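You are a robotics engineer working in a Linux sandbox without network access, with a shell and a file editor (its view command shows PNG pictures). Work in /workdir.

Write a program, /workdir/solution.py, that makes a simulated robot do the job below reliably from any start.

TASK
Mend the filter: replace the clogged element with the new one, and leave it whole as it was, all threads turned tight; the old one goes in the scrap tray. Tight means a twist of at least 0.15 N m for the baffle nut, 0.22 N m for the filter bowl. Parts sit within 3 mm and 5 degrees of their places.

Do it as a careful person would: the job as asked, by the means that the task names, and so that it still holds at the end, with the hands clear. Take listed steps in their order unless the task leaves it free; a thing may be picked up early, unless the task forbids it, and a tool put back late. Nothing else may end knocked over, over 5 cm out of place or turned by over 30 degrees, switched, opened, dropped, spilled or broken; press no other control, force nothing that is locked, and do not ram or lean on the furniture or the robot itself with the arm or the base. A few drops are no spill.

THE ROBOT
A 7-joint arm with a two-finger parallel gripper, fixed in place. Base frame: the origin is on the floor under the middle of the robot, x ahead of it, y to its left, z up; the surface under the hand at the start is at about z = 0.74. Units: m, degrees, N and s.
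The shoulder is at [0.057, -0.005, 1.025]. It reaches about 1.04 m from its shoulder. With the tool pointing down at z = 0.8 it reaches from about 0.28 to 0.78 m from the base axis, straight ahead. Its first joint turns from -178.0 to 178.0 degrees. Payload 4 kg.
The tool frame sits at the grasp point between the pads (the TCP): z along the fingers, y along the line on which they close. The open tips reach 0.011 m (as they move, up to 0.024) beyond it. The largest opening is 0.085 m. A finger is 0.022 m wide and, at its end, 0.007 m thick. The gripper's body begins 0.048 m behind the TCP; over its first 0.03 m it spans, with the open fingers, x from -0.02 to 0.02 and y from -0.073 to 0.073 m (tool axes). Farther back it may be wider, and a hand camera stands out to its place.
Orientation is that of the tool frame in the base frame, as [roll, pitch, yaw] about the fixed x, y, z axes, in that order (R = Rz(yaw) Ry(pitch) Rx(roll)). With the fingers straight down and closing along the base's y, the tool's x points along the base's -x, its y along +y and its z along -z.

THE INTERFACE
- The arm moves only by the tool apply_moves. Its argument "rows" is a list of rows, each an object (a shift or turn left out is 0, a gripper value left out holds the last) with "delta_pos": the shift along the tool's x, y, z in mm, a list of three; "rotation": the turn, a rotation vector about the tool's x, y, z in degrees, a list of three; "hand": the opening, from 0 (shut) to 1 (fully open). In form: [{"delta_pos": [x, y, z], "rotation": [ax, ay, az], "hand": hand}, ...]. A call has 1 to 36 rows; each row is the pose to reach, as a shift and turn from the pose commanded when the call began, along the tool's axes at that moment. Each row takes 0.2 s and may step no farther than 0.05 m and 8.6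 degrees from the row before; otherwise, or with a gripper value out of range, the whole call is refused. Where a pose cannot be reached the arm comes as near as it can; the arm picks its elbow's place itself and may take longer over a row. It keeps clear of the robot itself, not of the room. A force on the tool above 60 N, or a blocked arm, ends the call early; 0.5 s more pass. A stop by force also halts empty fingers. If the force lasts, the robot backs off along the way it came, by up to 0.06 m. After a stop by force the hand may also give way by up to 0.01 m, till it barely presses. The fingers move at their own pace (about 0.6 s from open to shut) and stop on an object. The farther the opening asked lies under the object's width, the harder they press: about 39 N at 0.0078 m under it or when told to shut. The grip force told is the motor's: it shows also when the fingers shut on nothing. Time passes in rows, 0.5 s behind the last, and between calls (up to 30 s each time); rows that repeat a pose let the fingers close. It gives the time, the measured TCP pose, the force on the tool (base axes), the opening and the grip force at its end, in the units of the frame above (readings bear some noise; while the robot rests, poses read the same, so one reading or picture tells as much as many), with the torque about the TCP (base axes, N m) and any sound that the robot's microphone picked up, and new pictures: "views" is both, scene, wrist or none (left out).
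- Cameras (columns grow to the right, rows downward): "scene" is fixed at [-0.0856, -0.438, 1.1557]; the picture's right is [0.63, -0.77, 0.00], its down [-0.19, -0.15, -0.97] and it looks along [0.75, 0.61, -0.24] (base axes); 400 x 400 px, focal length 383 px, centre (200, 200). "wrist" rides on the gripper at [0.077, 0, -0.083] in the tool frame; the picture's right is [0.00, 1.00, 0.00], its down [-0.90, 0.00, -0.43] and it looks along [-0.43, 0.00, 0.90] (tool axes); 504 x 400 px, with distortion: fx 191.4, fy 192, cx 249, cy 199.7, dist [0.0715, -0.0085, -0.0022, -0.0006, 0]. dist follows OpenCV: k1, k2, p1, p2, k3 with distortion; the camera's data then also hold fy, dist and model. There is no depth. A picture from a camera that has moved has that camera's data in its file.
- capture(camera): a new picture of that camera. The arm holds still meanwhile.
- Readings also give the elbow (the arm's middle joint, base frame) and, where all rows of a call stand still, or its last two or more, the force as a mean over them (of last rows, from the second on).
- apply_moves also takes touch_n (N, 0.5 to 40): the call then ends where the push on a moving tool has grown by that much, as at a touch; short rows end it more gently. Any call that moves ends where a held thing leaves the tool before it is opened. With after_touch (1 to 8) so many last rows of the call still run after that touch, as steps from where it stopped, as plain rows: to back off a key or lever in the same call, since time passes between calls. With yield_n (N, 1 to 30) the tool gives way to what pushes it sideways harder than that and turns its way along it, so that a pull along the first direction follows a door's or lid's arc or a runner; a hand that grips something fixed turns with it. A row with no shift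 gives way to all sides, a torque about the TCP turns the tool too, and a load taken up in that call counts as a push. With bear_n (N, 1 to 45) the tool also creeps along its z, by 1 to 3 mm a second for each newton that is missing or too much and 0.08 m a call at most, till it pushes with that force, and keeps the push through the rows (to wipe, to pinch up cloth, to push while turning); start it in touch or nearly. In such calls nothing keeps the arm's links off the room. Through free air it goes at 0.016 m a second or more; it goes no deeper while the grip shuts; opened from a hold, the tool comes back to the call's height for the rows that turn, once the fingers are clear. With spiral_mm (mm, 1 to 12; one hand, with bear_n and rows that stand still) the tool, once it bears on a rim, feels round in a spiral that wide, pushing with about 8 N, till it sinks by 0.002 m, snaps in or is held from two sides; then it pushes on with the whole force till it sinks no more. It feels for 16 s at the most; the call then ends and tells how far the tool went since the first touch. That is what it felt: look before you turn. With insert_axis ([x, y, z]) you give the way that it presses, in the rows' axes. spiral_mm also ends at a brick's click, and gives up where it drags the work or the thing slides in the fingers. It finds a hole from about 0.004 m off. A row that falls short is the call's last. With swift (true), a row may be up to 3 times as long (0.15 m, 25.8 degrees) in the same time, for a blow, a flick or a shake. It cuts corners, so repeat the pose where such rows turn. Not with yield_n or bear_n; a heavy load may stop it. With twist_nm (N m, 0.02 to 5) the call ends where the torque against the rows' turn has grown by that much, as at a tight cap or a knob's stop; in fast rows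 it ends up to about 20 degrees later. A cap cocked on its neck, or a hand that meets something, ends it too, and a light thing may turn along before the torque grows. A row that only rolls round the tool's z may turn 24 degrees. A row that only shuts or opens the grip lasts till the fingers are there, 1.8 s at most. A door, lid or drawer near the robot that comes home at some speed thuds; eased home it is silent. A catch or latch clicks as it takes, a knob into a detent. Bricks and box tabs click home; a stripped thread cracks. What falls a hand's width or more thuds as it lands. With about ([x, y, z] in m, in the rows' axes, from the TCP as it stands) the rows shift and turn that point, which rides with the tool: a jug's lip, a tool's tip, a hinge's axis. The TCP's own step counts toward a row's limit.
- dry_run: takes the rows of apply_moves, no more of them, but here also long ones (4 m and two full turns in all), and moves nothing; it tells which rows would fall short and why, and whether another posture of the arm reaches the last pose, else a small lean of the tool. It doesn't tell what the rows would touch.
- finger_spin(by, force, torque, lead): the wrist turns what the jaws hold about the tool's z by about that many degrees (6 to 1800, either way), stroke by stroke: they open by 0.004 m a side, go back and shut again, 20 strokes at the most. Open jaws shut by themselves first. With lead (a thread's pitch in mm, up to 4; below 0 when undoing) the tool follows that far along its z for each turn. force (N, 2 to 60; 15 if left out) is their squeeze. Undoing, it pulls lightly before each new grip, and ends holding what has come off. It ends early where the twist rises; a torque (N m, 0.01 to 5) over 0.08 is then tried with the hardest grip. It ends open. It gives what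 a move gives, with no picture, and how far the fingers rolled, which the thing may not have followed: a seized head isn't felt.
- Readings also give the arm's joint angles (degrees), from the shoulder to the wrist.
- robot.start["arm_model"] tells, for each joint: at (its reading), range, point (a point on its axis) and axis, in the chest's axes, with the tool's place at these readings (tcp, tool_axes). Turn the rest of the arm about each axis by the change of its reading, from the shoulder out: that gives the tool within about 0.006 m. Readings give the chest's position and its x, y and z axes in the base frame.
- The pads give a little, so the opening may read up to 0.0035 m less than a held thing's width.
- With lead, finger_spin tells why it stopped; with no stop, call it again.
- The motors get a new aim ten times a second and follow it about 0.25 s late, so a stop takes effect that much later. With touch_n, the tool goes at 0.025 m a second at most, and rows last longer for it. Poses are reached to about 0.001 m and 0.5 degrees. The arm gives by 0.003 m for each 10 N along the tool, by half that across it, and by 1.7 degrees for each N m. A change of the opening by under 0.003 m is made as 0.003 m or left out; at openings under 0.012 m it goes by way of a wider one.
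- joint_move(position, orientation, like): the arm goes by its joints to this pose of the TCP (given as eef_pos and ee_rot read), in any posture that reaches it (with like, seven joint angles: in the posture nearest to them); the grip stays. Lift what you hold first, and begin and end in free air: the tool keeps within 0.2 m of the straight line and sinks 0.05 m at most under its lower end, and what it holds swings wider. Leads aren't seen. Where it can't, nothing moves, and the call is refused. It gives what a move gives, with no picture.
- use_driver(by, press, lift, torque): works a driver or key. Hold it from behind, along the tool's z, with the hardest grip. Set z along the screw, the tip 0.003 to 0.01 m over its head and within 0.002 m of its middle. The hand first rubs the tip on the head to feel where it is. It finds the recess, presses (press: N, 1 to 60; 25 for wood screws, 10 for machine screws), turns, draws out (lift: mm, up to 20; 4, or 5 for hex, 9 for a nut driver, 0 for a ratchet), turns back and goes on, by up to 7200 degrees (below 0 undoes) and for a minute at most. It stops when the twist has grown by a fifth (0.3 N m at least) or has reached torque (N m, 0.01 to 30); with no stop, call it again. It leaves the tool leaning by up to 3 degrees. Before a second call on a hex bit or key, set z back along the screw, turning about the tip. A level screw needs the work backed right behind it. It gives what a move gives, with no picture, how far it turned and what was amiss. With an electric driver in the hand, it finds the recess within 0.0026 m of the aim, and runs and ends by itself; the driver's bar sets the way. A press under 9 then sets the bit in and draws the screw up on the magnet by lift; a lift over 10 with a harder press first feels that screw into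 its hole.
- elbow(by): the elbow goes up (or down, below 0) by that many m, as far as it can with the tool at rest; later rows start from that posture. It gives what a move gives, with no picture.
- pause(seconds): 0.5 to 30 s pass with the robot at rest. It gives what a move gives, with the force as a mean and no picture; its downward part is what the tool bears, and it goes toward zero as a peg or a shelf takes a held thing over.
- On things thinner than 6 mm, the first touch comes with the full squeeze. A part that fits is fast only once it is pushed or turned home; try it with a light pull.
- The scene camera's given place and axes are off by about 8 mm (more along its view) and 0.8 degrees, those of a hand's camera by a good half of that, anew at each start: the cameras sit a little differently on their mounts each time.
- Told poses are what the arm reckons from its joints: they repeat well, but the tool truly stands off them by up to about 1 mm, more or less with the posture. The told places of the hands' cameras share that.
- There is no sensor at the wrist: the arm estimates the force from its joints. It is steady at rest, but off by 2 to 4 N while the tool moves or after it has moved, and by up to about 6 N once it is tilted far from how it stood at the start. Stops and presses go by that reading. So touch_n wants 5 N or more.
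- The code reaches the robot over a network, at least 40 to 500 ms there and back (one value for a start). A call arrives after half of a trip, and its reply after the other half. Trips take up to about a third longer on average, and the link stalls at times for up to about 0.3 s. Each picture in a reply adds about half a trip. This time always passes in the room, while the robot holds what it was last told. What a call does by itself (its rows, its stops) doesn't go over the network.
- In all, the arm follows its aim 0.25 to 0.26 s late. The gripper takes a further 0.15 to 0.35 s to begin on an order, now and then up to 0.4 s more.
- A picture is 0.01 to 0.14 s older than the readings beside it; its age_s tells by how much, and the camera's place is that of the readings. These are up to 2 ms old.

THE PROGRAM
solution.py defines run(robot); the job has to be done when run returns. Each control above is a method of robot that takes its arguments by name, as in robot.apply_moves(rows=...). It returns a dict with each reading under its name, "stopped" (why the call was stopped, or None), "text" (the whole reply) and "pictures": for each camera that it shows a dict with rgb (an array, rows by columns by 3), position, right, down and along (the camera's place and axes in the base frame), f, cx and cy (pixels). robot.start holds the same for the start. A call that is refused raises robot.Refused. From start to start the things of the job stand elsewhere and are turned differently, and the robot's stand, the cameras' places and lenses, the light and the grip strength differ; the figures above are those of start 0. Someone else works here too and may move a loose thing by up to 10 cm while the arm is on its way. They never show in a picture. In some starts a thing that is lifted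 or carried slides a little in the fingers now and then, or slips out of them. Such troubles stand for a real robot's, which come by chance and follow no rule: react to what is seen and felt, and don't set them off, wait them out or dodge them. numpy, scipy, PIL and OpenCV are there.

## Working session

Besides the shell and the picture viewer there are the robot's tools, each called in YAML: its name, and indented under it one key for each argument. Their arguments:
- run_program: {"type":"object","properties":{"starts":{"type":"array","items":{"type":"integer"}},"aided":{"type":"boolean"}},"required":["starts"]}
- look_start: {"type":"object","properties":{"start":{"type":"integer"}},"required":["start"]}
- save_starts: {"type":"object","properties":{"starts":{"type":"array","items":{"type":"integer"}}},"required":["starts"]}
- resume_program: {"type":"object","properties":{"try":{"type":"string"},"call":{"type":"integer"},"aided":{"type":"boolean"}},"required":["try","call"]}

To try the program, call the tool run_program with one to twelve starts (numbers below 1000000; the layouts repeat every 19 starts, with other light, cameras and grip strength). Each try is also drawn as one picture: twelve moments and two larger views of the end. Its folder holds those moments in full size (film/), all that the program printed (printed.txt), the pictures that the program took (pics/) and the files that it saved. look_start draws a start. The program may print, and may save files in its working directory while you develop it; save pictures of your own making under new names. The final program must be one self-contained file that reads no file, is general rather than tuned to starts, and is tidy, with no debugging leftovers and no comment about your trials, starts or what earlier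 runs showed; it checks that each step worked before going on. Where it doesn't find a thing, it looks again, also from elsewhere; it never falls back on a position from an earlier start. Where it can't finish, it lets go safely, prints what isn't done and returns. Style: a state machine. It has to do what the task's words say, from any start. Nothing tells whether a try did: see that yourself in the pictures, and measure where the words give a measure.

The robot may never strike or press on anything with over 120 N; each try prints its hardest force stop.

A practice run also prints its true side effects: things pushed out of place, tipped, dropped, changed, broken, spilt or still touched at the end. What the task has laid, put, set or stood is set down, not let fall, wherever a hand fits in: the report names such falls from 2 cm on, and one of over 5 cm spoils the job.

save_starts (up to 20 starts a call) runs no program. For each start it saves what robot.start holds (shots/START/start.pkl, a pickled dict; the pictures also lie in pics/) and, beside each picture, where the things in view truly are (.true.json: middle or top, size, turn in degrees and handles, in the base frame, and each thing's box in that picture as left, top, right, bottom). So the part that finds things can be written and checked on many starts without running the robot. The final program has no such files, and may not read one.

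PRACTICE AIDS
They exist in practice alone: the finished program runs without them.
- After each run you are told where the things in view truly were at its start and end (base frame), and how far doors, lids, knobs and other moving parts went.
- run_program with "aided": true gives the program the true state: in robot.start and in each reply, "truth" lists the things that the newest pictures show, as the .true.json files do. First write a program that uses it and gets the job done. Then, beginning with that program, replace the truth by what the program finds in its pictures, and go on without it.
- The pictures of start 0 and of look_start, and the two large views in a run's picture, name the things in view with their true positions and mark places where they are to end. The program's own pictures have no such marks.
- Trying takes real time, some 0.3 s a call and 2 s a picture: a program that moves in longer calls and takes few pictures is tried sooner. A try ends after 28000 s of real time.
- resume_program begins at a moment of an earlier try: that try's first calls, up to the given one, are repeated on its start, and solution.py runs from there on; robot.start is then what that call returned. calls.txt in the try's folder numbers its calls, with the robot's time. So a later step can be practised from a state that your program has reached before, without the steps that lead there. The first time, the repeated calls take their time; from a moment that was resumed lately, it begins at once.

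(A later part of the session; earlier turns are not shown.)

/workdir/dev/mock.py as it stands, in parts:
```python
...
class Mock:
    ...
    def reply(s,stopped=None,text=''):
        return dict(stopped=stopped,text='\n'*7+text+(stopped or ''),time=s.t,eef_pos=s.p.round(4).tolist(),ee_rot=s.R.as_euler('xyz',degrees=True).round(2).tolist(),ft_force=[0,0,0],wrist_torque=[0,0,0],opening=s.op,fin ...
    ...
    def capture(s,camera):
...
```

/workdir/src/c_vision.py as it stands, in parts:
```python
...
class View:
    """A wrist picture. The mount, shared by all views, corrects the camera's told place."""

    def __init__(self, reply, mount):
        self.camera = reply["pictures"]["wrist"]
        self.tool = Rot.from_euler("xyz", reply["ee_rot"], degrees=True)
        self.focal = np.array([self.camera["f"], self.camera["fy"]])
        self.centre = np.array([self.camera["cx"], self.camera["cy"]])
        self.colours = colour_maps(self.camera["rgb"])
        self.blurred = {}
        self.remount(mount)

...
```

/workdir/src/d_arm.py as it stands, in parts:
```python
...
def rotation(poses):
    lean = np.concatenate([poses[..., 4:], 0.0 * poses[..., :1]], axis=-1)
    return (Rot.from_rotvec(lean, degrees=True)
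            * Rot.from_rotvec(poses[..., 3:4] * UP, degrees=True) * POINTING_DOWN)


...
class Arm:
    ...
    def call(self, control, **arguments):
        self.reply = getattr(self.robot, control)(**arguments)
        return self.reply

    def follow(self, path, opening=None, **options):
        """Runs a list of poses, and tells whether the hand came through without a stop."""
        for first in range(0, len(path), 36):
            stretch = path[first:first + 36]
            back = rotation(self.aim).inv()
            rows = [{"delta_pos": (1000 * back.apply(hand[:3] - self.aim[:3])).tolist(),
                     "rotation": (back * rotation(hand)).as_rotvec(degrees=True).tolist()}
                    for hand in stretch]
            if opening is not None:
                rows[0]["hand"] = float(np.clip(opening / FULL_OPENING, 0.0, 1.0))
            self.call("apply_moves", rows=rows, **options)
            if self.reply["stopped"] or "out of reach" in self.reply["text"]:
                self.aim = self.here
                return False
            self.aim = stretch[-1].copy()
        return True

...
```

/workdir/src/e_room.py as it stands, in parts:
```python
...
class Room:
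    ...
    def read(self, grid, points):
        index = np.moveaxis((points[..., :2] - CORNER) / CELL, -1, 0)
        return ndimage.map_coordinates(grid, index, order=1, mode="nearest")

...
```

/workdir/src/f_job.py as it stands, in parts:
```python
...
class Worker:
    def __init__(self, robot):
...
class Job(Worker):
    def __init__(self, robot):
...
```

```bash
cd /workdir; cat src/f_job.py
```

```text
# ---------------------------------------------------------------------------------------------
# The hand's skills: finding, picking, carrying, setting down and turning.

HEADINGS = np.arange(-135.0, 136.0, 15.0)
STROKE = 250.0
TIGHT = 0.4
MAX_STROKES = 14


def placed(poses, points):
    """The tool's points in the base frame, for each pose."""
    return points @ rotation(poses).as_matrix().transpose(0, 2, 1) + poses[:, None, :3]


def swept(opening, closing_to):
    """The hand's points along its last stretch toward a thing."""
    points = hand_points(opening, closing_to)
    return np.vstack([points - UP * back for back in (0.0, 0.03, 0.06)])


def clearing(thing):
    """How far behind its grip the fingertips are clear of the thing."""
    return thing.height - thing.tips + 0.014


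class Worker:
    def __init__(self, robot):
        self.arm = Arm(robot)
        self.room = Room()
        self.mount = np.zeros(6)
        self.held = None    # the thing in the fingers
        self.hold = None    # its place in the tool's axes
        self.slant = 0.0    # the hand's pitch at which it stands upright
        self.misses = 0     # picks that have failed in a row
        self.home = {}      # heights at which the parts showed before they were taken off

    # Moving

    def feel(self, *targets, **options):
        """A move that may end early; tells whether it went through."""
        through = self.arm.move(*targets, **options)
        if self.held and (self.arm.opening < 0.6 * self.held.width
                          or "left the tool" in (self.arm.reply["stopped"] or "")):
            thing, self.held = self.held, None
            self.room.places[thing] = thing.resting(self.arm.here, TABLE)
            raise Trouble(f"the {thing.name} slipped out of the fingers")
        return through

    def go(self, *targets, **options):
        if not self.feel(*targets, **options):
            raise Trouble(f"a move ended early ({self.arm.reply['stopped'] or 'out of reach'})")

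    def body(self):
        points = hand_points(self.arm.opening, self.arm.opening)
        return np.vstack([points, self.held.at(self.hold)]) if self.held else points

    def best(self, poses, costs, points, skip):
        """The index of the pose that does best by its cost, the arm's reach and the room."""
        poses = np.array(poses)
        points = placed(poses, points)
        deepest = self.room.depths(points, 0.003, skip).max(axis=1)
        crowded = (self.room.depths(points, 0.015, skip) > 0.001).sum(axis=1)
        return np.argmin(np.array(costs) + strain(poses) + 0.5 * strain(raised(poses, 0.03))
                         + 400.0 * np.maximum(deepest - 0.001, 0.0) + 0.03 * crowded)

    def travel(self, goal):
        """Goes to a pose in free air, no higher over things than it has to."""
        start = self.arm.aim
        count = 2 + int(max(apart(start, goal) / 0.02, np.abs(goal - start)[3:].max() / 8.0))
        path = np.linspace(start, goal, count)
        depth = self.room.depths(placed(path, self.body()), 0.012, self.held).max(axis=1)
        needed = path[:, 2] + depth + 0.012
        if self.held:
            path[:, 2] = min(start[2], goal[2])
        falls = 1.5 * np.maximum(apart(path[:, None], path[None]) - 0.02, 0.0)
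        path[:, 2] = np.maximum(path[:, 2], (needed - falls).max(axis=1))
        path = [within_reach(hand) for hand in path]
        step = 0.022 if self.held else 0.04
        if path[0][2] > start[2] + 0.005:
            self.go(path[0], step=step)
        if apart(start, goal) < 1e-4 and not np.r_[start[4:], goal[4:]].any():
            path = [raised(path[-1], 0.0)]
        self.go(*path[1 - len(path):], within_reach(goal), step=step)

    def over_axis(self, height, side):
        """The upright pose over the filter, with the heading counted from the middle one."""
        return pose([*self.room.axis, height], bearing(self.room.axis) + side)

    # Looking

    def look(self):
        view = View(self.arm.call("capture", camera="wrist"), self.mount)
        self.room.note(view)
        return view

    def look_at(self, thing, point, distance, heading):
        poses = np.array([backed(pose(point, bearing(point) + side, pitch), distance + more)
                          for side in HEADINGS for pitch in (0, -15, -30, -45) for more in (0.0, 0.05)])
        eyes = placed(poses, np.array([[0.077, 0.0, -0.083]]))
        sights = point + UP * 0.004 + (eyes - point) * np.linspace(0.15, 1.0, 12)[:, None]
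        hidden = (self.room.depths(sights, 0.008, thing) > 0.0).any(axis=1)
        costs = (abs(poses[:, 3] - heading) / 150.0 + np.linalg.norm(poses[:, 4:], axis=1) / 30.0
                 + 4.0 * np.linalg.norm(poses[:, :3] - point, axis=1) + 0.8 * hidden)
        self.travel(poses[self.best(poses, costs, self.body(), self.held)])
        return self.look()

    def recognise(self, views, thing):
        """The thing's place as all these views show it, or None."""
        room, settled = self.room, []
        for tilt in thing.rests:
            guesses = views[-1].guesses(thing, TABLE, tilt)
            if thing is not TRAY:
                guesses[room.in_tray(guesses), 2] += TRAY_FLOOR - TABLE
            guesses = guesses[room.could_hold(thing, guesses)]
            if len(guesses):
                settled.append(fit(views, thing, guesses, SLIDING))
        if thing is not TRAY:
            stacked = [[*room.axis, thing.seat + gap, 0, 0, 0] for gap in np.arange(0, 0.02, 0.003)]
            settled.append(fit(views, thing, stacked, np.diag([0.002, 0.002, 0.002, 0, 0, 0])))
            for _, place in list(settled):
                score, leaning = fit(views, thing, place, TUMBLING, rounds=20)
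                if apart(leaning, room.axis) < 0.03 or room.could_hold(thing, leaning[None])[0]:
                    settled.append((score - 0.22 * thing.sure, leaning))
        for score, place in sorted(settled, key=lambda found: -found[0]):
            weakest = min(match([view], thing, place)[0] for view in views)
            on_top = apart(place, room.axis) > 0.03 or place[2] > thing.seat - 0.006
            if score > thing.sure and weakest > 0.7 * thing.sure and on_top:
                return place
        return None

    def follow_up(self, view, thing, place):
        """The thing's place if the view shows it close to the given one, else None."""
        score, seen = fit([view], thing, place, 0.6 * SLIDING)
        shift = apart(seen, place)
        return seen if shift < 0.012 and score > thing.sure * (0.6 if shift < 0.003 else 1.0) else None

    def locate(self, thing, heading=None):
        """Looks where the thing was last, then round about, till two views agree on it."""
        room = self.room
        last = room.places.get(thing, thing.resting(room.axis + [0.0, 0.2], TABLE))
        heading = self.arm.aim[3] if heading is None else heading
        view = self.look_at(thing, last[:3], 0.09 + thing.height / 2, heading)
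        seen = self.follow_up(view, thing, last)
        if seen is not None and apart(seen, last) < 0.004 and tilt_of(last) < 1.0:
            if match([view], thing, seen)[0] > 1.5 * thing.sure or self.on_filter(thing, seen):
                room.places[thing] = seen
                return seen
        room.places.pop(thing, None)
        stations = room.cells[5::18, 5::22].reshape(-1, 3)
        stations = stations[(room.read(room.to_edge, stations) > 0.02) & (apart(stations, SHOULDER) < 0.85)]
        stations = [np.r_[last[:2], TABLE]] * 2 + sorted(stations, key=lambda spot: apart(spot, last))
        for station in stations:
            for _ in range(3):
                glimpse = self.recognise([view], thing)
                if glimpse is None:
                    break
                earlier, view = view, self.look_at(thing, glimpse[:3], 0.11 + thing.height / 2,
                                                   self.other_side())
                place = self.recognise([earlier, view], thing)
                if place is not None:
                    room.places[thing] = place
                    return place
            view = self.look_at(thing, station, 0.24, self.other_side())
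        room.places[thing] = last
        raise Trouble(f"the {thing.name} is not to be found")

    def other_side(self):
        """A heading a third of a turn on from the present one."""
        middle = bearing(self.arm.aim)
        return middle + wrap(self.arm.aim[3] - middle + 120.0)

    def on_filter(self, thing, place):
        return (apart(place, self.room.axis) < 0.006 and place[2] > thing.seat - 0.006
                and min(tilt_of(place), 180.0 - tilt_of(place) * thing.two_ended) < 12.0)

    def height_on_filter(self, thing):
        """The height at which the part shows on the filter's axis, always from the same pose."""
        self.travel(self.over_axis(thing.seat + thing.height / 2 + 0.045, 90.0))
        self.arm.trim()
        score, place = fit([self.look()], thing, [*self.room.axis, thing.seat, 0, 0, 0],
                           np.array([[0.0, 0.0, 0.004, 0, 0, 0],
                                     [*0.001 * level(self.arm.aim[3] + 90.0), 0, 0, 0]]))
        return place[2] if score > 0.8 * thing.sure else None

    # Picking up and setting down

    def plan_grip(self, thing, place, heading):
        """The pose from which to grip the thing, and the slant that the grip then has."""
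        grips = []
        for axis in (axis_of(place), -axis_of(place))[:1 + thing.two_ended]:
            tilt = np.degrees(np.arccos(np.clip(axis[2], -1.0, 1.0)))
            toward = np.degrees(np.arctan2(axis[1], axis[0]))
            if 0.1 < tilt < 179.9:
                ways = [(wrap(toward - bearing(place)), -tilt), (wrap(toward + 180 - bearing(place)), tilt)]
            else:
                ways = [(side, tilt) for side in HEADINGS]
            for side, offset in ways:
                for pitch in {*np.arange(PITCHES[0], PITCHES[1] + 1, 5.0), np.clip(-offset, *PITCHES)}:
                    grips.append(self.grip_pose(thing, place, axis, side, pitch, wrap(pitch + offset))
                                 + (abs(bearing(place) + side - heading) / 400.0 + abs(pitch) / 150.0,))
        costs = [cost + (0.0 if abs(slant) < 0.2 else 1.2) + min(self.misfit(thing, slant) / 4.0, 1.5)
                 + abs(slant) / 300.0 for _, slant, cost in grips]
        points = swept(thing.width + 0.018, thing.width)
        return grips[self.best([grip[0] for grip in grips], costs, points, thing)][:2]

    def grip_pose(self, thing, place, axis, side, pitch, slant):
        along = thing.tips + 0.008 + 0.007 * abs(np.sin(np.radians(slant))) - thing.height / 2
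        hand = backed(pose(place[:3] + axis * along, bearing(place) + side, pitch),
                      fingertips(thing.width) - 0.008)
        floor = TRAY_FLOOR if self.room.in_tray(place) else TABLE
        lowest = placed(hand[None], hand_points(thing.width, thing.width)[:12])[0, :, 2].min()
        return raised(hand, max(0.0, floor + 0.003 - lowest)), slant

    @staticmethod
    def misfit(thing, slant):
        """By how many degrees a grip of this slant misses letting the thing be stood up."""
        return max(abs(slant - np.clip(slant, *PITCHES)) - (30.0 if thing is NUT else 6.0), 0.0)

    def pick(self, thing, place, heading):
        """Grips a loose thing, once two looks in a row have shown it at the same place."""
        self.arm.fingers(FULL_OPENING)
        heading -= 70.0 * (self.misses % 4)
        self.misses += 1
        for _ in range(5):
            grip, slant = self.plan_grip(thing, place, heading)
            heading = grip[3]
            self.travel(backed(grip, clearing(thing) if abs(slant) < 30.0 else 0.06))
            self.arm.trim()
            seen = self.follow_up(self.look(), thing, place)
            if seen is None:
                break
            shift, place = seen[:3] - place[:3], seen
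            self.room.places[thing] = seen
            if np.linalg.norm(shift) < 0.003:
                grip[:3] += shift
                self.arm.fingers(thing.width + 0.024)
                self.go(backed(grip, 0.025))
                self.go(grip, step=0.005, touch_n=9.0)
                self.arm.trim()
                return self.close_on(thing, place, slant)
        raise Trouble(f"the {thing.name} has moved")

    def close_on(self, thing, place, slant):
        back = rotation(self.arm.aim).inv()
        width = self.arm.fingers(0.0)
        widest = thing.width + (0.004 if abs(slant) < 0.2 else 0.012)
        if not thing.width - 0.005 < width < widest:
            raise Trouble(f"the fingers did not get a proper grip on the {thing.name}")
        self.held, self.slant, self.misses = thing, slant, 0
        self.hold = moved(place, back, -back.apply(self.arm.aim[:3]))
        self.hold[1] = 0.0

    def release(self):
        """Opens the fingers, notes where the thing is left, and draws back from it."""
        thing, hand = self.held, self.arm.here
        self.held = None
        self.arm.fingers(thing.width + 0.022)
        self.room.places[thing] = moved(self.hold, rotation(hand), hand[:3])
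        self.go(within_reach(backed(self.arm.aim, clearing(thing) + 0.01)))
        self.arm.fingers(FULL_OPENING)

    def plan_landing(self, spots, floor, pitches, sides=HEADINGS[::2]):
        """The pose that sets the held thing on one of the spots; pitches come with their costs."""
        poses, costs = [], []
        for pitch, cost in pitches:
            for side in sides:
                hand = pose([0.0, 0.0, 0.0], bearing(spots[0]) + side, pitch)
                place = moved(self.hold, rotation(hand), 0.0)
                height = floor - self.held.at(place)[:, 2].min()
                for rank, spot in enumerate(spots):
                    poses.append(hand + np.r_[spot[:2] - place[:2], height, 0.0, 0.0, 0.0])
                    costs.append(cost + 0.04 * rank + abs(hand[3] - self.arm.aim[3]) / 300.0)
        points = swept(self.held.width + 0.022, self.held.width)
        return poses[self.best(poses, costs, points, self.held)]

    def land(self, landing, floor):
        """Lowers the held thing till it touches, and lets it go."""
        thing = self.held
        self.travel(raised(landing, 0.02))
        if self.feel(raised(landing, -0.012), step=0.003, touch_n=6.0):
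            raise Trouble(f"the {thing.name} did not come to stand on anything")
        self.release()
        place = self.room.places[thing]
        if tilt_of(place) < 35.0 or thing.two_ended and tilt_of(place) > 145.0:
            self.room.places[thing] = thing.resting(place, floor)

    def set_aside(self):
        """Stands the held thing on the table, or lays it there if the grip does not allow that."""
        thing = self.held
        if self.misfit(thing, self.slant) == 0.0:
            pitch, elbow_room, sides = self.slant, 0.03, HEADINGS[::2]
        else:
            lying = [wrap(self.slant + sign * thing.rests[1]) for sign in (-1, 1)]
            pitch, elbow_room, sides = min(lying, key=lambda pitch: abs(pitch + 12.0)), 0.15, (-90.0, 90.0)
        spots = self.room.free_spots(thing, self.arm.aim, elbow_room)
        spots = spots[np.unique(np.geomspace(1, len(spots), 24).astype(int)) - 1]
        self.land(self.plan_landing(spots, TABLE, [(np.clip(pitch, *PITCHES), 0.0)], sides), TABLE)

    # Working on the filter

    def grip_height(self, thing, middle):
        return middle - thing.height / 2 + thing.tips + fingertips(thing.width)

    def grip_on_filter(self, thing, middle, side):
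        grip = self.over_axis(self.grip_height(thing, middle), side)
        self.travel(raised(grip, clearing(thing)))
        self.arm.fingers(thing.width + 0.024)
        self.go(grip, step=0.005, touch_n=9.0)
        self.arm.trim()
        self.close_on(thing, np.r_[self.room.axis, middle, 0.0, 0.0, 0.0], 0.0)

    def regrip(self, height, side):
        """Lets go of the part on its thread, turns the wrist back and grips it again."""
        thing, self.held = self.held, None
        middle = thing.seat + height - self.grip_height(thing, thing.seat)
        self.room.places[thing] = np.r_[self.room.axis, middle, 0.0, 0.0, 0.0]
        self.arm.fingers(thing.width + 0.014)
        self.go(self.over_axis(height, self.arm.aim[3] - bearing(self.room.axis)),
                self.over_axis(height, side))
        self.close_on(thing, self.room.places[thing], 0.0)

    def take_off(self, thing, middle):
        """Unscrews the part if it has a thread, and lifts it clear of its seat."""
        self.grip_on_filter(thing, middle, -STROKE / 2 if thing.lead else 90.0)
        rise = thing.lead * STROKE / 360.0
        for _ in range(MAX_STROKES if thing.lead else 0):
            start, height = self.arm.aim, self.arm.here[2]
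            self.go(raised(start, 0.002), raised(start, 0.002 + rise, STROKE),
                    raised(start, 0.005 + rise, STROKE))
            if self.arm.here[2] - height > rise + 0.0035:
                break
            self.regrip(start[2] + rise, -STROKE / 2)
        if not self.feel(raised(self.arm.aim, 0.02), step=0.005, touch_n=12.0):
            self.release()
            raise Trouble(f"the {thing.name} does not come off")

    def put_on(self, thing):
        """Lowers the held part onto the filter till it meets its seat or its thread."""
        side = STROKE / 2 if thing.lead else np.clip(self.arm.aim[3] - bearing(self.room.axis), -90, 120)
        seated = self.over_axis(thing.seat + self.hold[2], side)
        top = self.room.tops(self.room.axis[None], 0.02, thing)[0]
        self.travel(raised(seated, top + 0.012 - (thing.seat - thing.height / 2)))
        self.arm.trim()
        self.look()
        self.feel(raised(seated, -0.006), step=0.003, touch_n=6.0)

    def tighten(self, thing):
        """Turns the held part home, till the twist has risen in two strokes in a row."""
        lowest, stops = self.grip_height(thing, thing.seat), 0
        for _ in range(MAX_STROKES):
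            turn = 60.0 if stops else self.arm.aim[3] - bearing(self.room.axis) + STROKE / 2
            pressed = raised(self.arm.aim, -0.0015)
            self.go(pressed)
            self.feel(raised(pressed, -thing.lead * turn / 360.0, -turn),
                      turn=5.0 if stops else 12.0, twist_nm=TIGHT)
            stops = stops + 1 if "torque grew" in (self.arm.reply["stopped"] or "") else 0
            if stops == 2:
                return True
            side = self.arm.aim[3] - bearing(self.room.axis)
            self.regrip(max(self.arm.here[2], lowest), max(side, -50.0) if stops else STROKE / 2)
        return False


# ---------------------------------------------------------------------------------------------
# The job. A state's step returns True once it has seen that its work is done.

SURVEY = [((0.55, -0.1), -100.0), ((0.6, -0.15), -10.0), ((0.6, 0.15), 10.0), ((0.58, 0.15), 100.0)]
SURVEY_HEIGHT = TABLE + 0.34
MAX_PASSES = 14


class Job(Worker):
    def __init__(self, robot):
        super().__init__(robot)
        self.views = []
        self.states = {
            "find the filter": (self.survey, "measure the filter"),
            "measure the filter": (self.calibrate, "take the bowl off"),
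            "take the bowl off": (lambda: self.remove(BOWL), "take the nut off"),
            "take the nut off": (lambda: self.remove(NUT), "scrap the old element"),
            "scrap the old element": (self.scrap, "fit the new element"),
            "fit the new element": (lambda: self.install(NEW, OLD), "tighten the nut"),
            "tighten the nut": (lambda: self.install(NUT, NUT), "tighten the bowl"),
            "tighten the bowl": (lambda: self.install(BOWL, BOWL), None),
        }

    def run(self):
        state, passes = "find the filter", 0
        while state and passes < MAX_PASSES:
            step, following = self.states[state]
            passes += 1
            try:
                if step():
                    state, passes = following, 0
            except (Trouble, self.arm.robot.Refused) as trouble:
                print(f"{state}: {trouble}")
                self.let_go()
        self.withdraw()
        names = list(self.states)
        print("Not done: " + ", ".join(names[names.index(state):]) if state else "The filter is mended.")

    def let_go(self):
        """Puts down whatever is still held, and brings the open hand up into free air."""
        self.arm.aim = self.arm.here
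        try:
            if self.held:
                self.set_aside()
        except (Trouble, self.arm.robot.Refused):
            self.arm.move(raised(self.arm.aim, -0.2), step=0.005, touch_n=6.0)
        self.held = None
        self.arm.fingers(min(self.arm.opening + 0.022, FULL_OPENING))
        self.arm.move(within_reach(backed(self.arm.aim, np.clip(TABLE + 0.22 - self.arm.aim[2], 0, 0.09))))
        self.arm.fingers(FULL_OPENING)

    def withdraw(self):
        self.arm.move(within_reach(raised(self.arm.aim, max(0.0, TABLE + 0.28 - self.arm.aim[2]))))

    def survey(self):
        """Looks over the table from four sides for a bowl that stands on a filter head."""
        offset = np.array([0.04, 0.06]) * (-1) ** (len(self.views) // 4) * bool(self.views)
        (x, y), heading = SURVEY[0]
        self.arm.call("joint_move", position=[x, y, SURVEY_HEIGHT + 0.04],
                      orientation=[180.0, 0.0, heading], like=[0, 20, 0, 80, 0, 80, heading])
        self.arm.aim = self.arm.here
        for xy, heading in SURVEY:
            self.go(pose([*xy + offset, SURVEY_HEIGHT], heading), step=0.04)
            self.views.append(View(self.arm.call("capture", camera="wrist"), self.mount))
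        guesses = [(view, view.guesses(BOWL, FILTER_HEAD, 0.0)) for view in self.views]
        finds = [fit([view], BOWL, places, SLIDING) for view, places in guesses if len(places)]
        places = np.array([place for score, place in finds if score > BOWL.sure]).reshape(-1, 6)
        agreeing = max((places[apart(places, place) < 0.025] for place in places), key=len, default=[])
        if len(agreeing) < 2:
            raise Trouble("the filter is not to be seen")
        self.room.axis = agreeing[:, :2].mean(axis=0)
        return True

    def calibrate(self):
        """Turns the camera round the bowl's drain, which gives both its mount and the axis."""
        room, views = self.room, []
        self.go(within_reach(self.over_axis(SURVEY_HEIGHT, 120.0)))
        for above, side in [(0.1, 120), (0.1, 0), (0.1, -120), (0.036, -120), (0.036, 0), (0.036, 120)]:
            self.go(self.over_axis(DRAIN + above, side))
            views.append(View(self.arm.call("capture", camera="wrist"), self.mount))
        drain = np.r_[room.axis, DRAIN]
        spots = [(view, view.brass_near(drain))
                 for view in views + [view for view in self.views if view.shows(drain)]]
        spots = [(view, pixel) for view, pixel in spots if pixel is not None]

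        def misses(guess):
            pixels = [view.remount(guess[:6]).project([*guess[6:], DRAIN]) - pixel for view, pixel in spots]
            return np.r_[np.ravel(pixels) / 0.3, guess[:3] / 0.004, guess[3:6] / 0.008]

        result = least_squares(misses, np.r_[self.mount, room.axis], x_scale=0.01, loss="soft_l1")
        shift = apart(result.x[6:], room.axis)
        if len(spots) < 6 or np.median(abs(result.fun)) > 2.0 or shift > 0.03:
            raise Trouble("the pictures of the drain do not agree")
        self.mount, room.axis = result.x[:6], result.x[6:]
        room.places = {thing: np.r_[room.axis, thing.seat, 0.0, 0.0, 0.0] for thing in (BOWL, NUT, OLD)}
        for view in self.views + views:
            room.note(view.remount(self.mount))
        for thing in (TRAY, NEW):
            guesses = np.vstack([view.guesses(thing, TABLE, 0.0) for view in self.views])
            score, place = fit(self.views, thing, guesses, SLIDING) if len(guesses) else (0.0, None)
            if score > thing.sure:
                room.places[thing] = place
        room.note(views[-1])
        return True

    def first_sight(self, thing):
        """Notes how high a part shows while it is still home; tells whether it was the first look."""
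        if thing in self.home:
            return False
        height = self.height_on_filter(thing)
        if height is None:
            raise Trouble(f"the {thing.name} is not to be seen on the filter")
        self.home[thing] = height
        return True

    def remove(self, thing):
        place = self.room.places[thing] if self.first_sight(thing) else self.locate(thing)
        if self.on_filter(thing, place):
            self.take_off(thing, place[2])
        elif tilt_of(place) > 1.0 or apart(place, self.room.axis) < 0.065 + thing.radius:
            self.pick(thing, place, self.arm.aim[3])
        else:
            return True
        self.set_aside()
        return False

    def scrap(self):
        room = self.room
        place = room.places[OLD] if self.first_sight(OLD) else self.locate(OLD)
        if self.on_filter(OLD, place):
            self.take_off(OLD, place[2])
        else:
            self.locate(TRAY)
            if room.in_tray(place) and place[2] < TABLE + TRAY.height:
                return True
            self.pick(OLD, place, self.arm.aim[3])
        for _ in range(3):
            tray = self.locate(TRAY)
            spots = [moved(np.r_[x, y, np.zeros(4)], Rot.from_rotvec(tray[3:]), tray[:3])[:3]
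                     for x in (0.0, -0.015, 0.015) for y in (0.0, -0.025, 0.025)]
            ways = [wrap(self.slant + tilt) for tilt in (0.0, 90.0, 180.0, 270.0)]
            pitches = [(pitch, min(abs(pitch - way) for way in ways) / 15.0 + abs(pitch) / 60.0)
                       for pitch in np.arange(-30.0, 11.0, 5.0)]
            landing = self.plan_landing(spots, TRAY_FLOOR, pitches)
            self.travel(raised(landing, 0.045))
            seen = self.follow_up(self.look(), TRAY, tray)
            if seen is not None:
                self.land(landing, TRAY_FLOOR)
                return False
        raise Trouble("the scrap tray keeps moving")

    def install(self, thing, like):
        heading = bearing(self.room.axis) + 105.0
        place = self.locate(thing, heading)
        if self.on_filter(thing, place):
            self.grip_on_filter(thing, place[2], STROKE / 2)
        else:
            self.pick(thing, place, heading)
            if abs(self.slant) > 0.2 or np.linalg.norm(self.arm.aim[4:]) > 1.0:
                self.set_aside()
                return False
            self.put_on(thing)
        tight = self.tighten(thing) if thing.lead else True
        self.release()
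        height = self.height_on_filter(thing)
        if height is None:
            raise Trouble(f"the {thing.name} is not to be seen on the filter")
        if abs(height - self.home[like]) < 0.002 and tight:
            self.room.places[thing] = np.r_[self.room.axis, thing.seat, 0.0, 0.0, 0.0]
            return True
        print(f"The {thing.name} is not home and tight; it comes off for another go.")
        self.take_off(thing, thing.seat + height - self.home[like])
        self.set_aside()
        return False


def run(robot):
    Job(robot).run()
```

```bash
cd /workdir; cat dev/build.sh dev/tail.py dev/mock.py dev/lib.py dev/data.py
```

```text
#!/bin/sh
cd /workdir; cat src/[a-y]_*.py > solution.py; [ "$1" = dev ] && cat dev/tail.py >> solution.py; [ -n "$2" ] && cat $2 >> solution.py; python -c "import ast;ast.parse(open('/workdir/solution.py').read())"; wc -l solution.py


# ===== development logging (not part of the final program) =====
import pickle, sys, traceback
_run = run
class _Logged:
    def __init__(s, robot):
        s.robot = robot; s.start = robot.start; s.Refused = robot.Refused; s.shots = []; s.log = open('log.txt', 'w'); s.job = None; s.n = 0; s.last = robot.start
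    def __getattr__(s, control):
        def call(**k):
            f = sys._getframe(1); names = []
            while f: names.append(f.f_code.co_name); f = f.f_back
            tag = '<'.join([n for n in names[:names.index('run')] if n not in ('call', 'follow', 'move', 'feel', 'go', '<lambda>')][:3])
            s.n += 1
            try: r = getattr(s.robot, control)(**k)
            except s.Refused as e:
                print(s.n, tag, 'REFUSED', e, file=s.log, flush=True); raise
            s.last = r
            ex = [l[:130] for l in r['text'].split('\n')[7:] if l and not l.startswith(('chest', 'elbow', 'joint', 'finger_force'))]
            a = Arm.__new__(Arm); a.reply = r
            line = f"{s.n} {r['time']:.0f} {tag} {(a.here*[1000,1000,1000,1,1,1]).round(1).tolist()}"
            if control == 'capture':
                c = dict(r['pictures']['wrist']); c['rgb'] = cv2.imencode('.png', c['rgb'])[1]
                tr = {t['name']: t for t in r.get('truth', []) if 'centre' in t}
                j = s.job
                s.shots.append(dict(tag=tag, n=s.n, pos=r['eef_pos'], rot=r['ee_rot'], opening=r['opening'], cam=c, truth=tr, mount=j.mount.copy(), axis=j.room.axis, held=j.held and j.held.name, hold=j.hold, places={t.name: p.copy() for t, p in j.room.places.items()}))
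                line += f" SHOT{len(s.shots)-1} " + str({k[:7]: (v['centre'], v['tilt']) for k, v in tr.items() if 'leaf' not in k and 'tray' not in k})
            else:
                line += f" F{r['ft_force']} Tz{r['wrist_torque'][2]} op{r['opening']} j{[round(x) for x in r['joint angles'][2:]]} {ex or ''}"
            print(line, file=s.log, flush=True)
            return r
        return call
def run(robot):
    global print
    L = _Logged(robot); L.job = Job(L); _print = print
    def logged(*a, **k):
        if 'file' in k: return _print(*a, **k)
        _print(f"[{L.n}]", *a); _print('>>>', *a, file=L.log, flush=True)
    print = logged
    try: L.job.run()
    except Exception: print(traceback.format_exc()[-900:])
    finally:
        pickle.dump(L.shots, open('shots.pkl', 'wb')); print = _print
"""Crude kinematic stand-in for the robot, to exercise the program's branches offline."""
import sys,time,pickle,io,contextlib
exec(open('/workdir/solution.py').read())
LAY=[((.618,-.148),(.545,.258),(.583,.096,-171),(.805,-.097,-100)),((.618,-.098),(.7,-.088),(.619,.077,120),(.935,.103,-101)),((.518,-.048),(.544,.245),(.624,.152,98),(.82,.021,-93)),
((.668,-.148),(.851,.001),(.656,.054,-129),(.995,.077,-92)),((.718,-.098),(.759,.17),(.806,.024,-142),(1.04,.039,-87)),((.568,-.198),(.595,.14),(.549,-.025,37),(.789,0,-94)),((.668,-.198),(.701,.108),(.751,-.076,-168),(.977,-.028,-84)),((.668,-.098),(.748,.246),(.771,.04,-130),(1.019,.011,-86))]
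COL=dict(brass=(190,160,85),black=(48,50,56),pale=(200,200,205),brown=(85,65,50),red=(150,50,50),solid=(130,150,148))
class Mock:
    class Refused(Exception): pass
    def __init__(s,seed,slip):
        s.rng=np.random.default_rng(seed); F,E,T,s.leaf=LAY[seed%len(LAY)]; s.F=np.array(F); s.slip=slip
        s.P={t:np.r_[F,t.seat,0,0,0] for t in (BOWL,NUT,OLD)}; s.P[NEW]=NEW.resting(E,TABLE); s.P[TRAY]=TRAY.resting(T,TABLE,0,T[2])
        s.cmd=None; s.on={BOWL:0.0,NUT:0.0}; s.p=np.array([.45,.1,1.12]); s.R=Rot.from_euler('xyz',[180,0,180],degrees=True); s.op=.085; s.held=None; s.t=0; s.hits=[]; s.pics=0; s.drops=0
        s.mount=np.r_[s.rng.normal(size=3)*.003,s.rng.normal(size=3)*.004]; s.start=s.reply()
    def reply(s,stopped=None,text=''):
        return dict(stopped=stopped,text='\n'*7+text+(stopped or ''),time=s.t,eef_pos=s.p.round(4).tolist(),ee_rot=s.R.as_euler('xyz',degrees=True).round(2).tolist(),ft_force=[0,0,0],wrist_torque=[0,0,0],opening=s.op,finger_force=0,**{'joint angles':[0]*7})
    def joint_move(s,position,orientation,like=None): s.p=np.array(position,float); s.R=Rot.from_euler('xyz',orientation,degrees=True); return s.reply()
    def elbow(s,by): return s.reply()
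    def pause(s,seconds): return s.reply()
    def floor(s,t,p):
        if apart(p,s.F)<0.004: return t.seat-t.height/2+(0.006 if t.lead else 0)
        r=Room(); r.places={TRAY:s.P[TRAY]}; return TRAY_FLOOR if r.in_tray(p) else TABLE
    def grip(s,w):
        if s.held and w>s.op+0.003:
            t=s.held; s.held=None; p=s.P[t]
            if t not in s.on:
                a=axis_of(p); tl=tilt_of(p); rest=min([*t.rests,180] if t.two_ended else t.rests,key=lambda r:abs(r-tl)); low=t.at(p)[:,2].min()-s.floor(t,p)
                if low>0.01: s.hits.append(f'let fall {t.name} {low:.3f}')
                s.P[t]=t.resting(p,s.floor(t,p),rest,np.degrees(np.arctan2(a[1],a[0])))
                if t.lead and apart(p,s.F)<0.004: s.on[t]=0.006
        if not s.held:
            if w<s.op:
                for t in (BOWL,NUT,NEW,OLD):
                    q=s.R.inv().apply(s.P[t][:3]+np.linspace(-.5,.5,30)[:,None]*t.height*axis_of(s.P[t])-s.p)
                    if w<t.width<s.op+0.002 and ((abs(q[:,0])<.011)&(abs(q[:,1])<(s.op-t.width)/2+.002)&(q[:,2]<.022)&(q[:,2]>-.015)).any():
                        s.held=t; s.rel=moved(s.P[t],s.R.inv(),-s.R.inv().apply(s.p)); s.rel[1]=0; s.op=t.width; return
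            s.op=w
    def apply_moves(s,rows,touch_n=None,twist_nm=None,**k):
        assert 1<=len(rows)<=36
        p0,R0=(s.p if s.cmd is None else s.cmd).copy(),s.R; s.cmd=None; lp,lR=np.zeros(3),Rot.identity(); s.t+=0.7
        for r in rows:
            d=np.array(r['delta_pos'])/1000; Q=Rot.from_rotvec(r['rotation'],degrees=True); v=(lR.inv()*Q).as_rotvec(degrees=True)
            if np.linalg.norm(d-lp)>0.05 or np.linalg.norm(v)>(24 if np.linalg.norm(v[:2])<0.01 and np.linalg.norm(d-lp)<0.001 else 8.6): raise s.Refused(f'step {d-lp} {v}')
            lp,lR=d,Q
        for r in rows:
            s.t+=0.2; s.cmd=None
            if 'hand' in r: s.grip(r['hand']*.085)
            p=p0+R0.apply(np.array(r['delta_pos'])/1000); R=R0*Rot.from_rotvec(r['rotation'],degrees=True); t=s.held
            if np.linalg.norm(p-HAND*R.apply(UP)-SHOULDER)>0.733: return s.reply(None,'out of reach')
            if t in s.on:
                s.on[t]+=(R*s.R.inv()).as_rotvec(degrees=True)[2]/360*t.lead
                if s.on[t]<0:
                    s.on[t]=0
                    if twist_nm: return s.reply('the torque grew')
                if s.on[t]>0.006: del s.on[t]; s.R=R; s.p=p; s.P[t]=moved(s.rel,R,p); continue
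                s.P[t][2]=t.seat+s.on[t]; s.R=R; s.p=np.r_[p[:2],s.P[t][2]+s.rel[2]]; s.cmd=p; continue
            if t:
                q=moved(s.rel,R,p); gap=t.at(q)[:,2].min()-s.floor(t,q)
                if gap<-0.0005 and p[2]<s.p[2]:
                    p[2]-=gap; s.p,s.R=p,R; s.P[t]=moved(s.rel,R,p)
                    if t.lead and apart(q,s.F)<0.004: s.on[t]=0.00599
                    if not touch_n: s.hits.append('unguarded contact')
                    return s.reply('the force changed')
                s.P[t]=q
                if apart(p,s.p)>0.005 and s.rng.random()<s.slip:
                    s.held=None; s.op=0.0; s.drops+=1
                    while True:
                        xy=q[:2]+s.rng.normal(size=2)*0.06
                        r=Room(); r.places={k:v for k,v in s.P.items() if k is not t}; r.axis=s.F
                        n=t.resting(xy,TABLE,s.rng.choice(t.rests),s.rng.uniform(0,360))
                        if r.tops(t.at(n),0.002).max()<=TABLE and s.F[0]-.12<xy[0]<s.leaf[0]-.15 and xy[1]<0.28: break
                    s.P[t]=n; s.p,s.R=p,R; print('   (mock drop',t.name,n[:2].round(3),round(tilt_of(n)),')'); return s.reply('the held thing left the tool')
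            s.p,s.R=p,R
            r=Room(); r.axis=s.F; r.places={k:v for k,v in s.P.items() if k is not t and apart(v,p)>0.035}
            pts=R.apply(hand_points(s.op,s.op))+p
            if t and apart(s.P[t],s.F)>0.006: pts=np.vstack([pts,t.at(s.P[t])+UP*0.002])
            dep=(r.tops(pts,-0.002)-pts[:,2]).max()
            if dep>0.001: s.hits.append(f'hit {dep:.3f} at {p.round(3)}')
        return s.reply()
    def capture(s,camera):
        s.pics+=1; r=s.reply(); A=s.R.apply([[0,1,0],[-.9025,0,-.4308],[-.4308,0,.9025]])
        cam=dict(position=s.p+s.R.apply([.077,0,-.083]),right=A[0],down=A[1],along=A[2],f=191.4,fy=192.,cx=249.,cy=199.7,dist=np.array([.0715,-.0085,-.0022,-.0006,0]),rgb=np.full((400,504,3),(115,150,143),np.uint8))
        r['pictures']={'wrist':cam}; v=View(r,s.mount); S=3
        if not hasattr(Mock,'rays'):
            px=np.stack(np.meshgrid(np.arange(504.),np.arange(400.)),-1).reshape(-1,2); b=(px-v.centre)/v.focal; f=b.copy()
            for _ in range(12): f+=.85*(b-v.distort(f))
            Mock.rays=np.c_[f,np.ones(len(f))]
        d=Mock.rays@v.axes; g=v.eye+d*((TABLE-v.eye[2])/np.minimum(d[:,2:],-1e-3)); c,sn=np.cos(np.radians(s.leaf[2])),np.sin(np.radians(s.leaf[2]))
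        im=np.where(((g[:,0]>s.F[0]-.16)&(g[:,0]<1.15)&(g[:,1]<.36)&(g[:,1]>-.75))[:,None],(115,150,143),(115,118,145)); u=g[:,:2]-s.leaf[:2]
        im[(abs(u@[c,sn])<.21)&(u@[-sn,c]>-.095)&(u[:,0]<.6)]=(215,215,220)
        im=cv2.resize(im.reshape(400,504,3).astype(np.uint8),None,fx=S,fy=S,interpolation=cv2.INTER_NEAREST)
        def poly(P,col):
            if ((P-v.eye)@v.axes[2]).min()>0.02: cv2.fillConvexPoly(im,cv2.convexHull(((v.project(P)*S+1)*8).astype(np.int32)),col,cv2.LINE_8,3)
        poly(boxed(0,(.746,.04,.05))+[*s.F,0],(140,142,150)); poly(boxed(0,(.746,.035,.035),(.792,.035,.035))+[*s.F,0],(70,105,150)); poly(TRAY.at(s.P[TRAY]),COL['red'])
        items=[]
        for t in (OLD,NEW,NUT,BOWL):
            for col,pts in (t.outlines if t is not BOWL else [t.outlines[0],('black',turned(.107,(0,.029),(.022,.029))),t.outlines[3]]):
                P=Rot.from_rotvec(s.P[t][3:]).apply(pts)+s.P[t][:3]
                if t is BOWL or apart(s.P[t],s.P[BOWL])>0.01 or s.P[BOWL][2]>0.89: items.append((-np.linalg.norm(P.mean(0)-v.eye),P,COL[col]))
        for _,P,col in sorted(items,key=lambda x:x[0]): poly(P,col)
        for sd in (-1,1): poly(s.R.apply([[x,sd*(s.op/2+y),z] for x in(-.011,.011) for y,z in((0,fingertips(s.op)),(.007,fingertips(s.op)),(0,-.04),(.03,-.04))])+s.p,(40,42,45))
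        cam['rgb']=cv2.resize(im,(504,400),interpolation=cv2.INTER_AREA); return r
if __name__=='__main__':
    import os; os.makedirs('/tmp/m',exist_ok=True); os.chdir('/tmp/m')
    for seed in map(int,sys.argv[2:]):
        m=Mock(seed,float(sys.argv[1])); t0=time.time(); run(m); r=Room(); r.places=m.P
        ok=m.on=={BOWL:0,NUT:0} and apart(m.P[NEW],m.F)<.003 and r.in_tray(m.P[OLD])
        print(f'== {seed} ok={ok} t={m.t:.0f} pics={m.pics} drops={m.drops} cpu={time.time()-t0:.0f}',len(m.hits),m.hits[:3])
import glob,types,sys,time
from data import *
np.set_printoptions(precision=3,suppress=True,linewidth=200)
exec(''.join(open(f).read() for f in sorted(glob.glob('/workdir/src/[a-y]_*.py'))))
MOUNT={'016_start8':np.r_[np.array([-1.34,4.26,-2.47])/1000,np.radians([0.02,0.03,-0.29])],'016_start4':np.r_[np.array([4.33,0.58,5.44])/1000,np.radians([-0.28,0.09,-0.4])]}
def mkview(s,m): return View({'pictures':{'wrist':s['cam']},'ee_rot':s['rot'],'eef_pos':s['pos']},m)
TN={'filter bowl':BOWL,'baffle nut':NUT,'clogged element':OLD,'element':NEW,'scrap tray':TRAY}
def draw(v,thing,p,sc=3,half=45):
    c=v.project(p[:3]); x0,y0=(c-half).astype(int); M=np.array([[sc,0,-sc*x0],[0,sc,-sc*y0]],float)
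    im=cv2.warpAffine(v.camera['rgb'],M,(2*half*sc,2*half*sc),flags=cv2.INTER_CUBIC)
    for col,pts in thing.outlines:
        q=(v.project(Rot.from_rotvec(p[3:]).apply(pts)+p[:3])-[x0,y0])*sc
        cv2.polylines(im,[cv2.convexHull((q*16).astype(np.int32))],True,(255,0,255),1,cv2.LINE_AA,4)
    return im
import pickle,cv2,numpy as np
def load(d):
    S=pickle.load(open(f'/workdir/runs/{d}/shots.pkl','rb'))
    for s in S: s['cam']['rgb']=cv2.imdecode(s['cam']['rgb'],1)
    return S
def sheet(ims,cols,name='/workdir/dev/s.png',sc=1,labels=None):
    ims=[cv2.resize(np.ascontiguousarray(i[:,:,::-1] if i.ndim==3 else np.dstack([i]*3)).astype(np.uint8),None,fx=sc,fy=sc,interpolation=cv2.INTER_CUBIC if sc>1 else cv2.INTER_AREA) for i in ims]
    if labels:
        for i,l in zip(ims,labels): cv2.putText(i,str(l),(3,14),0,0.5,(0,255,255),1)
    while len(ims)%cols: ims.append(ims[0]*0)
    cv2.imwrite(name,np.vstack([np.hstack(ims[i:i+cols]) for i in range(0,len(ims),cols)]))
```

```bash
cd /workdir; python - <<'E'
import re
def sub(f,a,b,n=1):
    s=open(f).read(); assert a in s,(f,a); open(f,'w').write(s.replace(a,b))
sub('src/c_vision.py','''    def __init__(self, reply, mount):
        self.camera = reply["pictures"]["wrist"]
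        self.tool = Rot.from_euler("xyz", reply["ee_rot"], degrees=True)
''','''    def __init__(self, camera, tool, mount):
        self.camera, self.tool = camera, tool
''')
sub('src/d_arm.py','''    def follow(self, path''','''    def view(self, mount):
        return View(self.robot.capture(camera="wrist")["pictures"]["wrist"], rotation(self.here), mount)

    def follow(self, path''')
sub('src/f_job.py','View(self.arm.call("capture", camera="wrist"), self.mount)','self.arm.view(self.mount)')
sub('dev/lib.py',"View({'pictures':{'wrist':s['cam']},'ee_rot':s['rot'],'eef_pos':s['pos']},m)","View(s['cam'],Rot.from_euler('xyz',s['rot'],degrees=True),m)")
sub('dev/mock.py',"r['pictures']={'wrist':cam}; v=View(r,s.mount)","r={'pictures':{'wrist':cam},'text':'','stopped':None}; v=View(cam,s.R,s.mount)")
sub('dev/tail.py',"""            s.last = r
""","""            full = r
            if control == 'capture': r = {**s.last, **r, 'text': ''}
            s.last = r
""")
sub('dev/tail.py',"""flush=True)
            return r""","""flush=True)
            return full""")
sub('dev/tail.py',"'go', '<lambda>')","'go', '<lambda>', 'view')")
E
dev/build.sh dev; python dev/mock.py 0 0 3; tail -3 /tmp/m/log.txt
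```

```text
1103 solution.py
[254] The filter is mended.
== 0 ok=True t=466 pics=31 drops=0 cpu=10 0 []
[266] The filter is mended.
== 3 ok=True t=493 pics=33 drops=0 cpu=11 0 []
265 491 look<height_on_filter<install [667.9, -148.1, 944.0, 76.3, 0.0, 0.0] SHOT32 {}
266 493 withdraw [667.9, -148.1, 1020.0, 76.3, 0.0, 0.0] F[0, 0, 0] Tz0 op0.085 j[0, 0, 0, 0, 0] 
>>> The filter is mended.
```

run_program:
  starts: [8,13,18,1,12,16]
  aided: true

```text
start 8: the program ran to its end; ended at 900 s after 345 calls; force stops 0; side effects: none; picture: runs/019_start8/film.png
truly, at the start (base frame, m): element middle [0.617, 0.138, 0.765], turned -123.0 degrees; filter bowl middle [0.668, -0.098, 0.846], turned -90.0 degrees; scrap tray top [0.712, 0.308, 0.744], turned 94.0 degrees
truly, at the end (base frame, m): filter bowl middle [0.668, -0.098, 0.846], turned 89.0 degrees; clogged element middle [0.713, 0.292, 0.769], turned -71.0 degrees; air filter leaflet middle [0.897, -0.014, 0.873], turned -100.0 degrees
[51] take the bowl off: the filter bowl does not come off
[68] take the bowl off: the filter bowl slipped out of the fingers
[170] The new element is not home and tight; it comes off for another go.
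[214] tighten the nut: the baffle nut slipped out of the fingers
[345] The filter is mended.

start 13: the program ran to its end; ended at 792 s after 378 calls; force stops 0; side effects: none; picture: runs/019_start13/film.png
truly, at the start (base frame, m): element middle [0.851, 0.001, 0.765], turned 14.0 degrees; filter bowl middle [0.668, -0.148, 0.846], turned -90.0 degrees
truly, at the end (base frame, m): filter bowl middle [0.668, -0.148, 0.846], turned 94.0 degrees; clogged element middle [0.657, 0.055, 0.769], turned -86.0 degrees; scrap tray top [0.656, 0.054, 0.744], turned -129.0 degrees; scrap tray middle [0.656, 0.054, 0.757], turned -129.0 degrees; air filter leaflet middle [0.995, 0.077, 0.873], turned -92.0 degrees
[225] The new element is not home and tight; it comes off for another go.
[378] The filter is mended.

start 18: the program ran to its end; ended at 1306 s after 587 calls; force stops 0; side effects: none; picture: runs/019_start18/film.png
truly, at the start (base frame, m): element middle [0.759, 0.17, 0.765], turned 142.0 degrees; filter bowl middle [0.718, -0.098, 0.846], turned -90.0 degrees
truly, at the end (base frame, m): filter bowl middle [0.718, -0.098, 0.846], turned 76.0 degrees; clogged element middle [0.794, 0.015, 0.769], turned -125.0 degrees; scrap tray top [0.806, 0.024, 0.744], turned -142.0 degrees; scrap tray middle [0.806, 0.024, 0.757], turned -142.0 degrees; air filter leaflet middle [1.04, 0.039, 0.873], turned -87.0 degrees
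[150] The new element is not home and tight; it comes off for another go.
[183] The new element is not home and tight; it comes off for another go.
[191] fit the new element: the new element did not come to stand on anything
[220] The new element is not home and tight; it comes off for another go.
[250] The new element is not home and tight; it comes off for another go.
[286] The new element is not home and tight; it comes off for another go.
[317] The new element is not home and tight; it comes off for another go.
[352] The new element is not home and tight; it comes off for another go.
[381] The new element is not home and tight; it comes off for another go.
[403] fit the new element: the new element slipped out of the fingers
[430] The new element is not home and tight; it comes off for another go.
[587] The filter is mended.

start 1: the program ran to its end; ended at 967 s after 578 calls; force stops 0; side effects: none; picture: runs/019_start1/film.png
truly, at the start (base frame, m): element middle [0.7, -0.088, 0.765], turned 177.0 degrees; filter bowl middle [0.618, -0.098, 0.846], turned -90.0 degrees; scrap tray top [0.619, 0.077, 0.744], turned 120.0 degrees
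truly, at the end (base frame, m): element middle [0.5, -0.091, 0.765], turned -112.0 degrees; baffle nut middle [0.52, -0.03, 0.75], turned -6.0 degrees; filter bowl middle [0.56, -0.209, 0.793], turned 75.0 degrees; clogged element middle [0.62, 0.079, 0.769], turned -88.0 degrees; scrap tray top [0.619, 0.077, 0.744], turned 120.0 degrees; scrap tray middle [0.619, 0.077, 0.757], turned 120.0 degrees
[146] The new element is not home and tight; it comes off for another go.
[176] The new element is not home and tight; it comes off for another go.
[207] The new element is not home and tight; it comes off for another go.
[237] The new element is not home and tight; it comes off for another go.
[270] The new element is not home and tight; it comes off for another go.
[302] The new element is not home and tight; it comes off for another go.
[334] The new element is not home and tight; it comes off for another go.
[363] The new element is not home and tight; it comes off for another go.
[399] The new element is not home and tight; it comes off for another go.
[429] The new element is not home and tight; it comes off for another go.
[464] The new element is not home and tight; it comes off for another go.
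[497] The new element is not home and tight; it comes off for another go.
[529] The new element is not home and tight; it comes off for another go.
[565] The new element is not home and tight; it comes off for another go.
[578] Not done: fit the new element, tighten the nut, tighten the bowl

start 12: the program ran to its end; ended at 1129 s after 556 calls; force stops 0; side effects: none; picture: runs/019_start12/film.png
truly, at the start (base frame, m): element middle [0.595, 0.14, 0.765], turned 150.0 degrees; filter bowl middle [0.568, -0.198, 0.846], turned -90.0 degrees; scrap tray top [0.549, -0.025, 0.744], turned 37.0 degrees; scrap tray middle [0.549, -0.025, 0.757], turned 37.0 degrees
truly, at the end (base frame, m): filter bowl middle [0.568, -0.198, 0.846], turned 99.0 degrees; clogged element middle [0.549, -0.024, 0.769], turned -87.0 degrees; scrap tray top [0.549, -0.025, 0.744], turned 37.0 degrees; scrap tray middle [0.549, -0.025, 0.757], turned 37.0 degrees; air filter leaflet middle [0.789, 0.0, 0.873], turned -94.0 degrees
[149] The new element is not home and tight; it comes off for another go.
[179] The new element is not home and tight; it comes off for another go.
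[208] The new element is not home and tight; it comes off for another go.
[245] The new element is not home and tight; it comes off for another go.
[280] The new element is not home and tight; it comes off for another go.
[314] The new element is not home and tight; it comes off for another go.
[345] The new element is not home and tight; it comes off for another go.
[378] The new element is not home and tight; it comes off for another go.
[410] The new element is not home and tight; it comes off for another go.
[556] The filter is mended.

start 16: the program ran to its end; ended at 690 s after 267 calls; force stops 0; side effects: none; picture: runs/019_start16/film.png
truly, at the start (base frame, m): element middle [0.701, 0.108, 0.765], turned 0.0 degrees; filter bowl middle [0.668, -0.198, 0.846], turned -90.0 degrees; scrap tray top [0.751, -0.076, 0.744], turned -168.0 degrees
truly, at the end (base frame, m): filter bowl middle [0.668, -0.198, 0.846], turned 83.0 degrees; clogged element middle [0.751, -0.077, 0.769], turned -86.0 degrees; scrap tray top [0.751, -0.076, 0.744], turned -168.0 degrees; scrap tray middle [0.751, -0.076, 0.757], turned -168.0 degrees; air filter leaflet middle [0.977, -0.028, 0.873], turned -84.0 degrees
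[267] The filter is mended.
```

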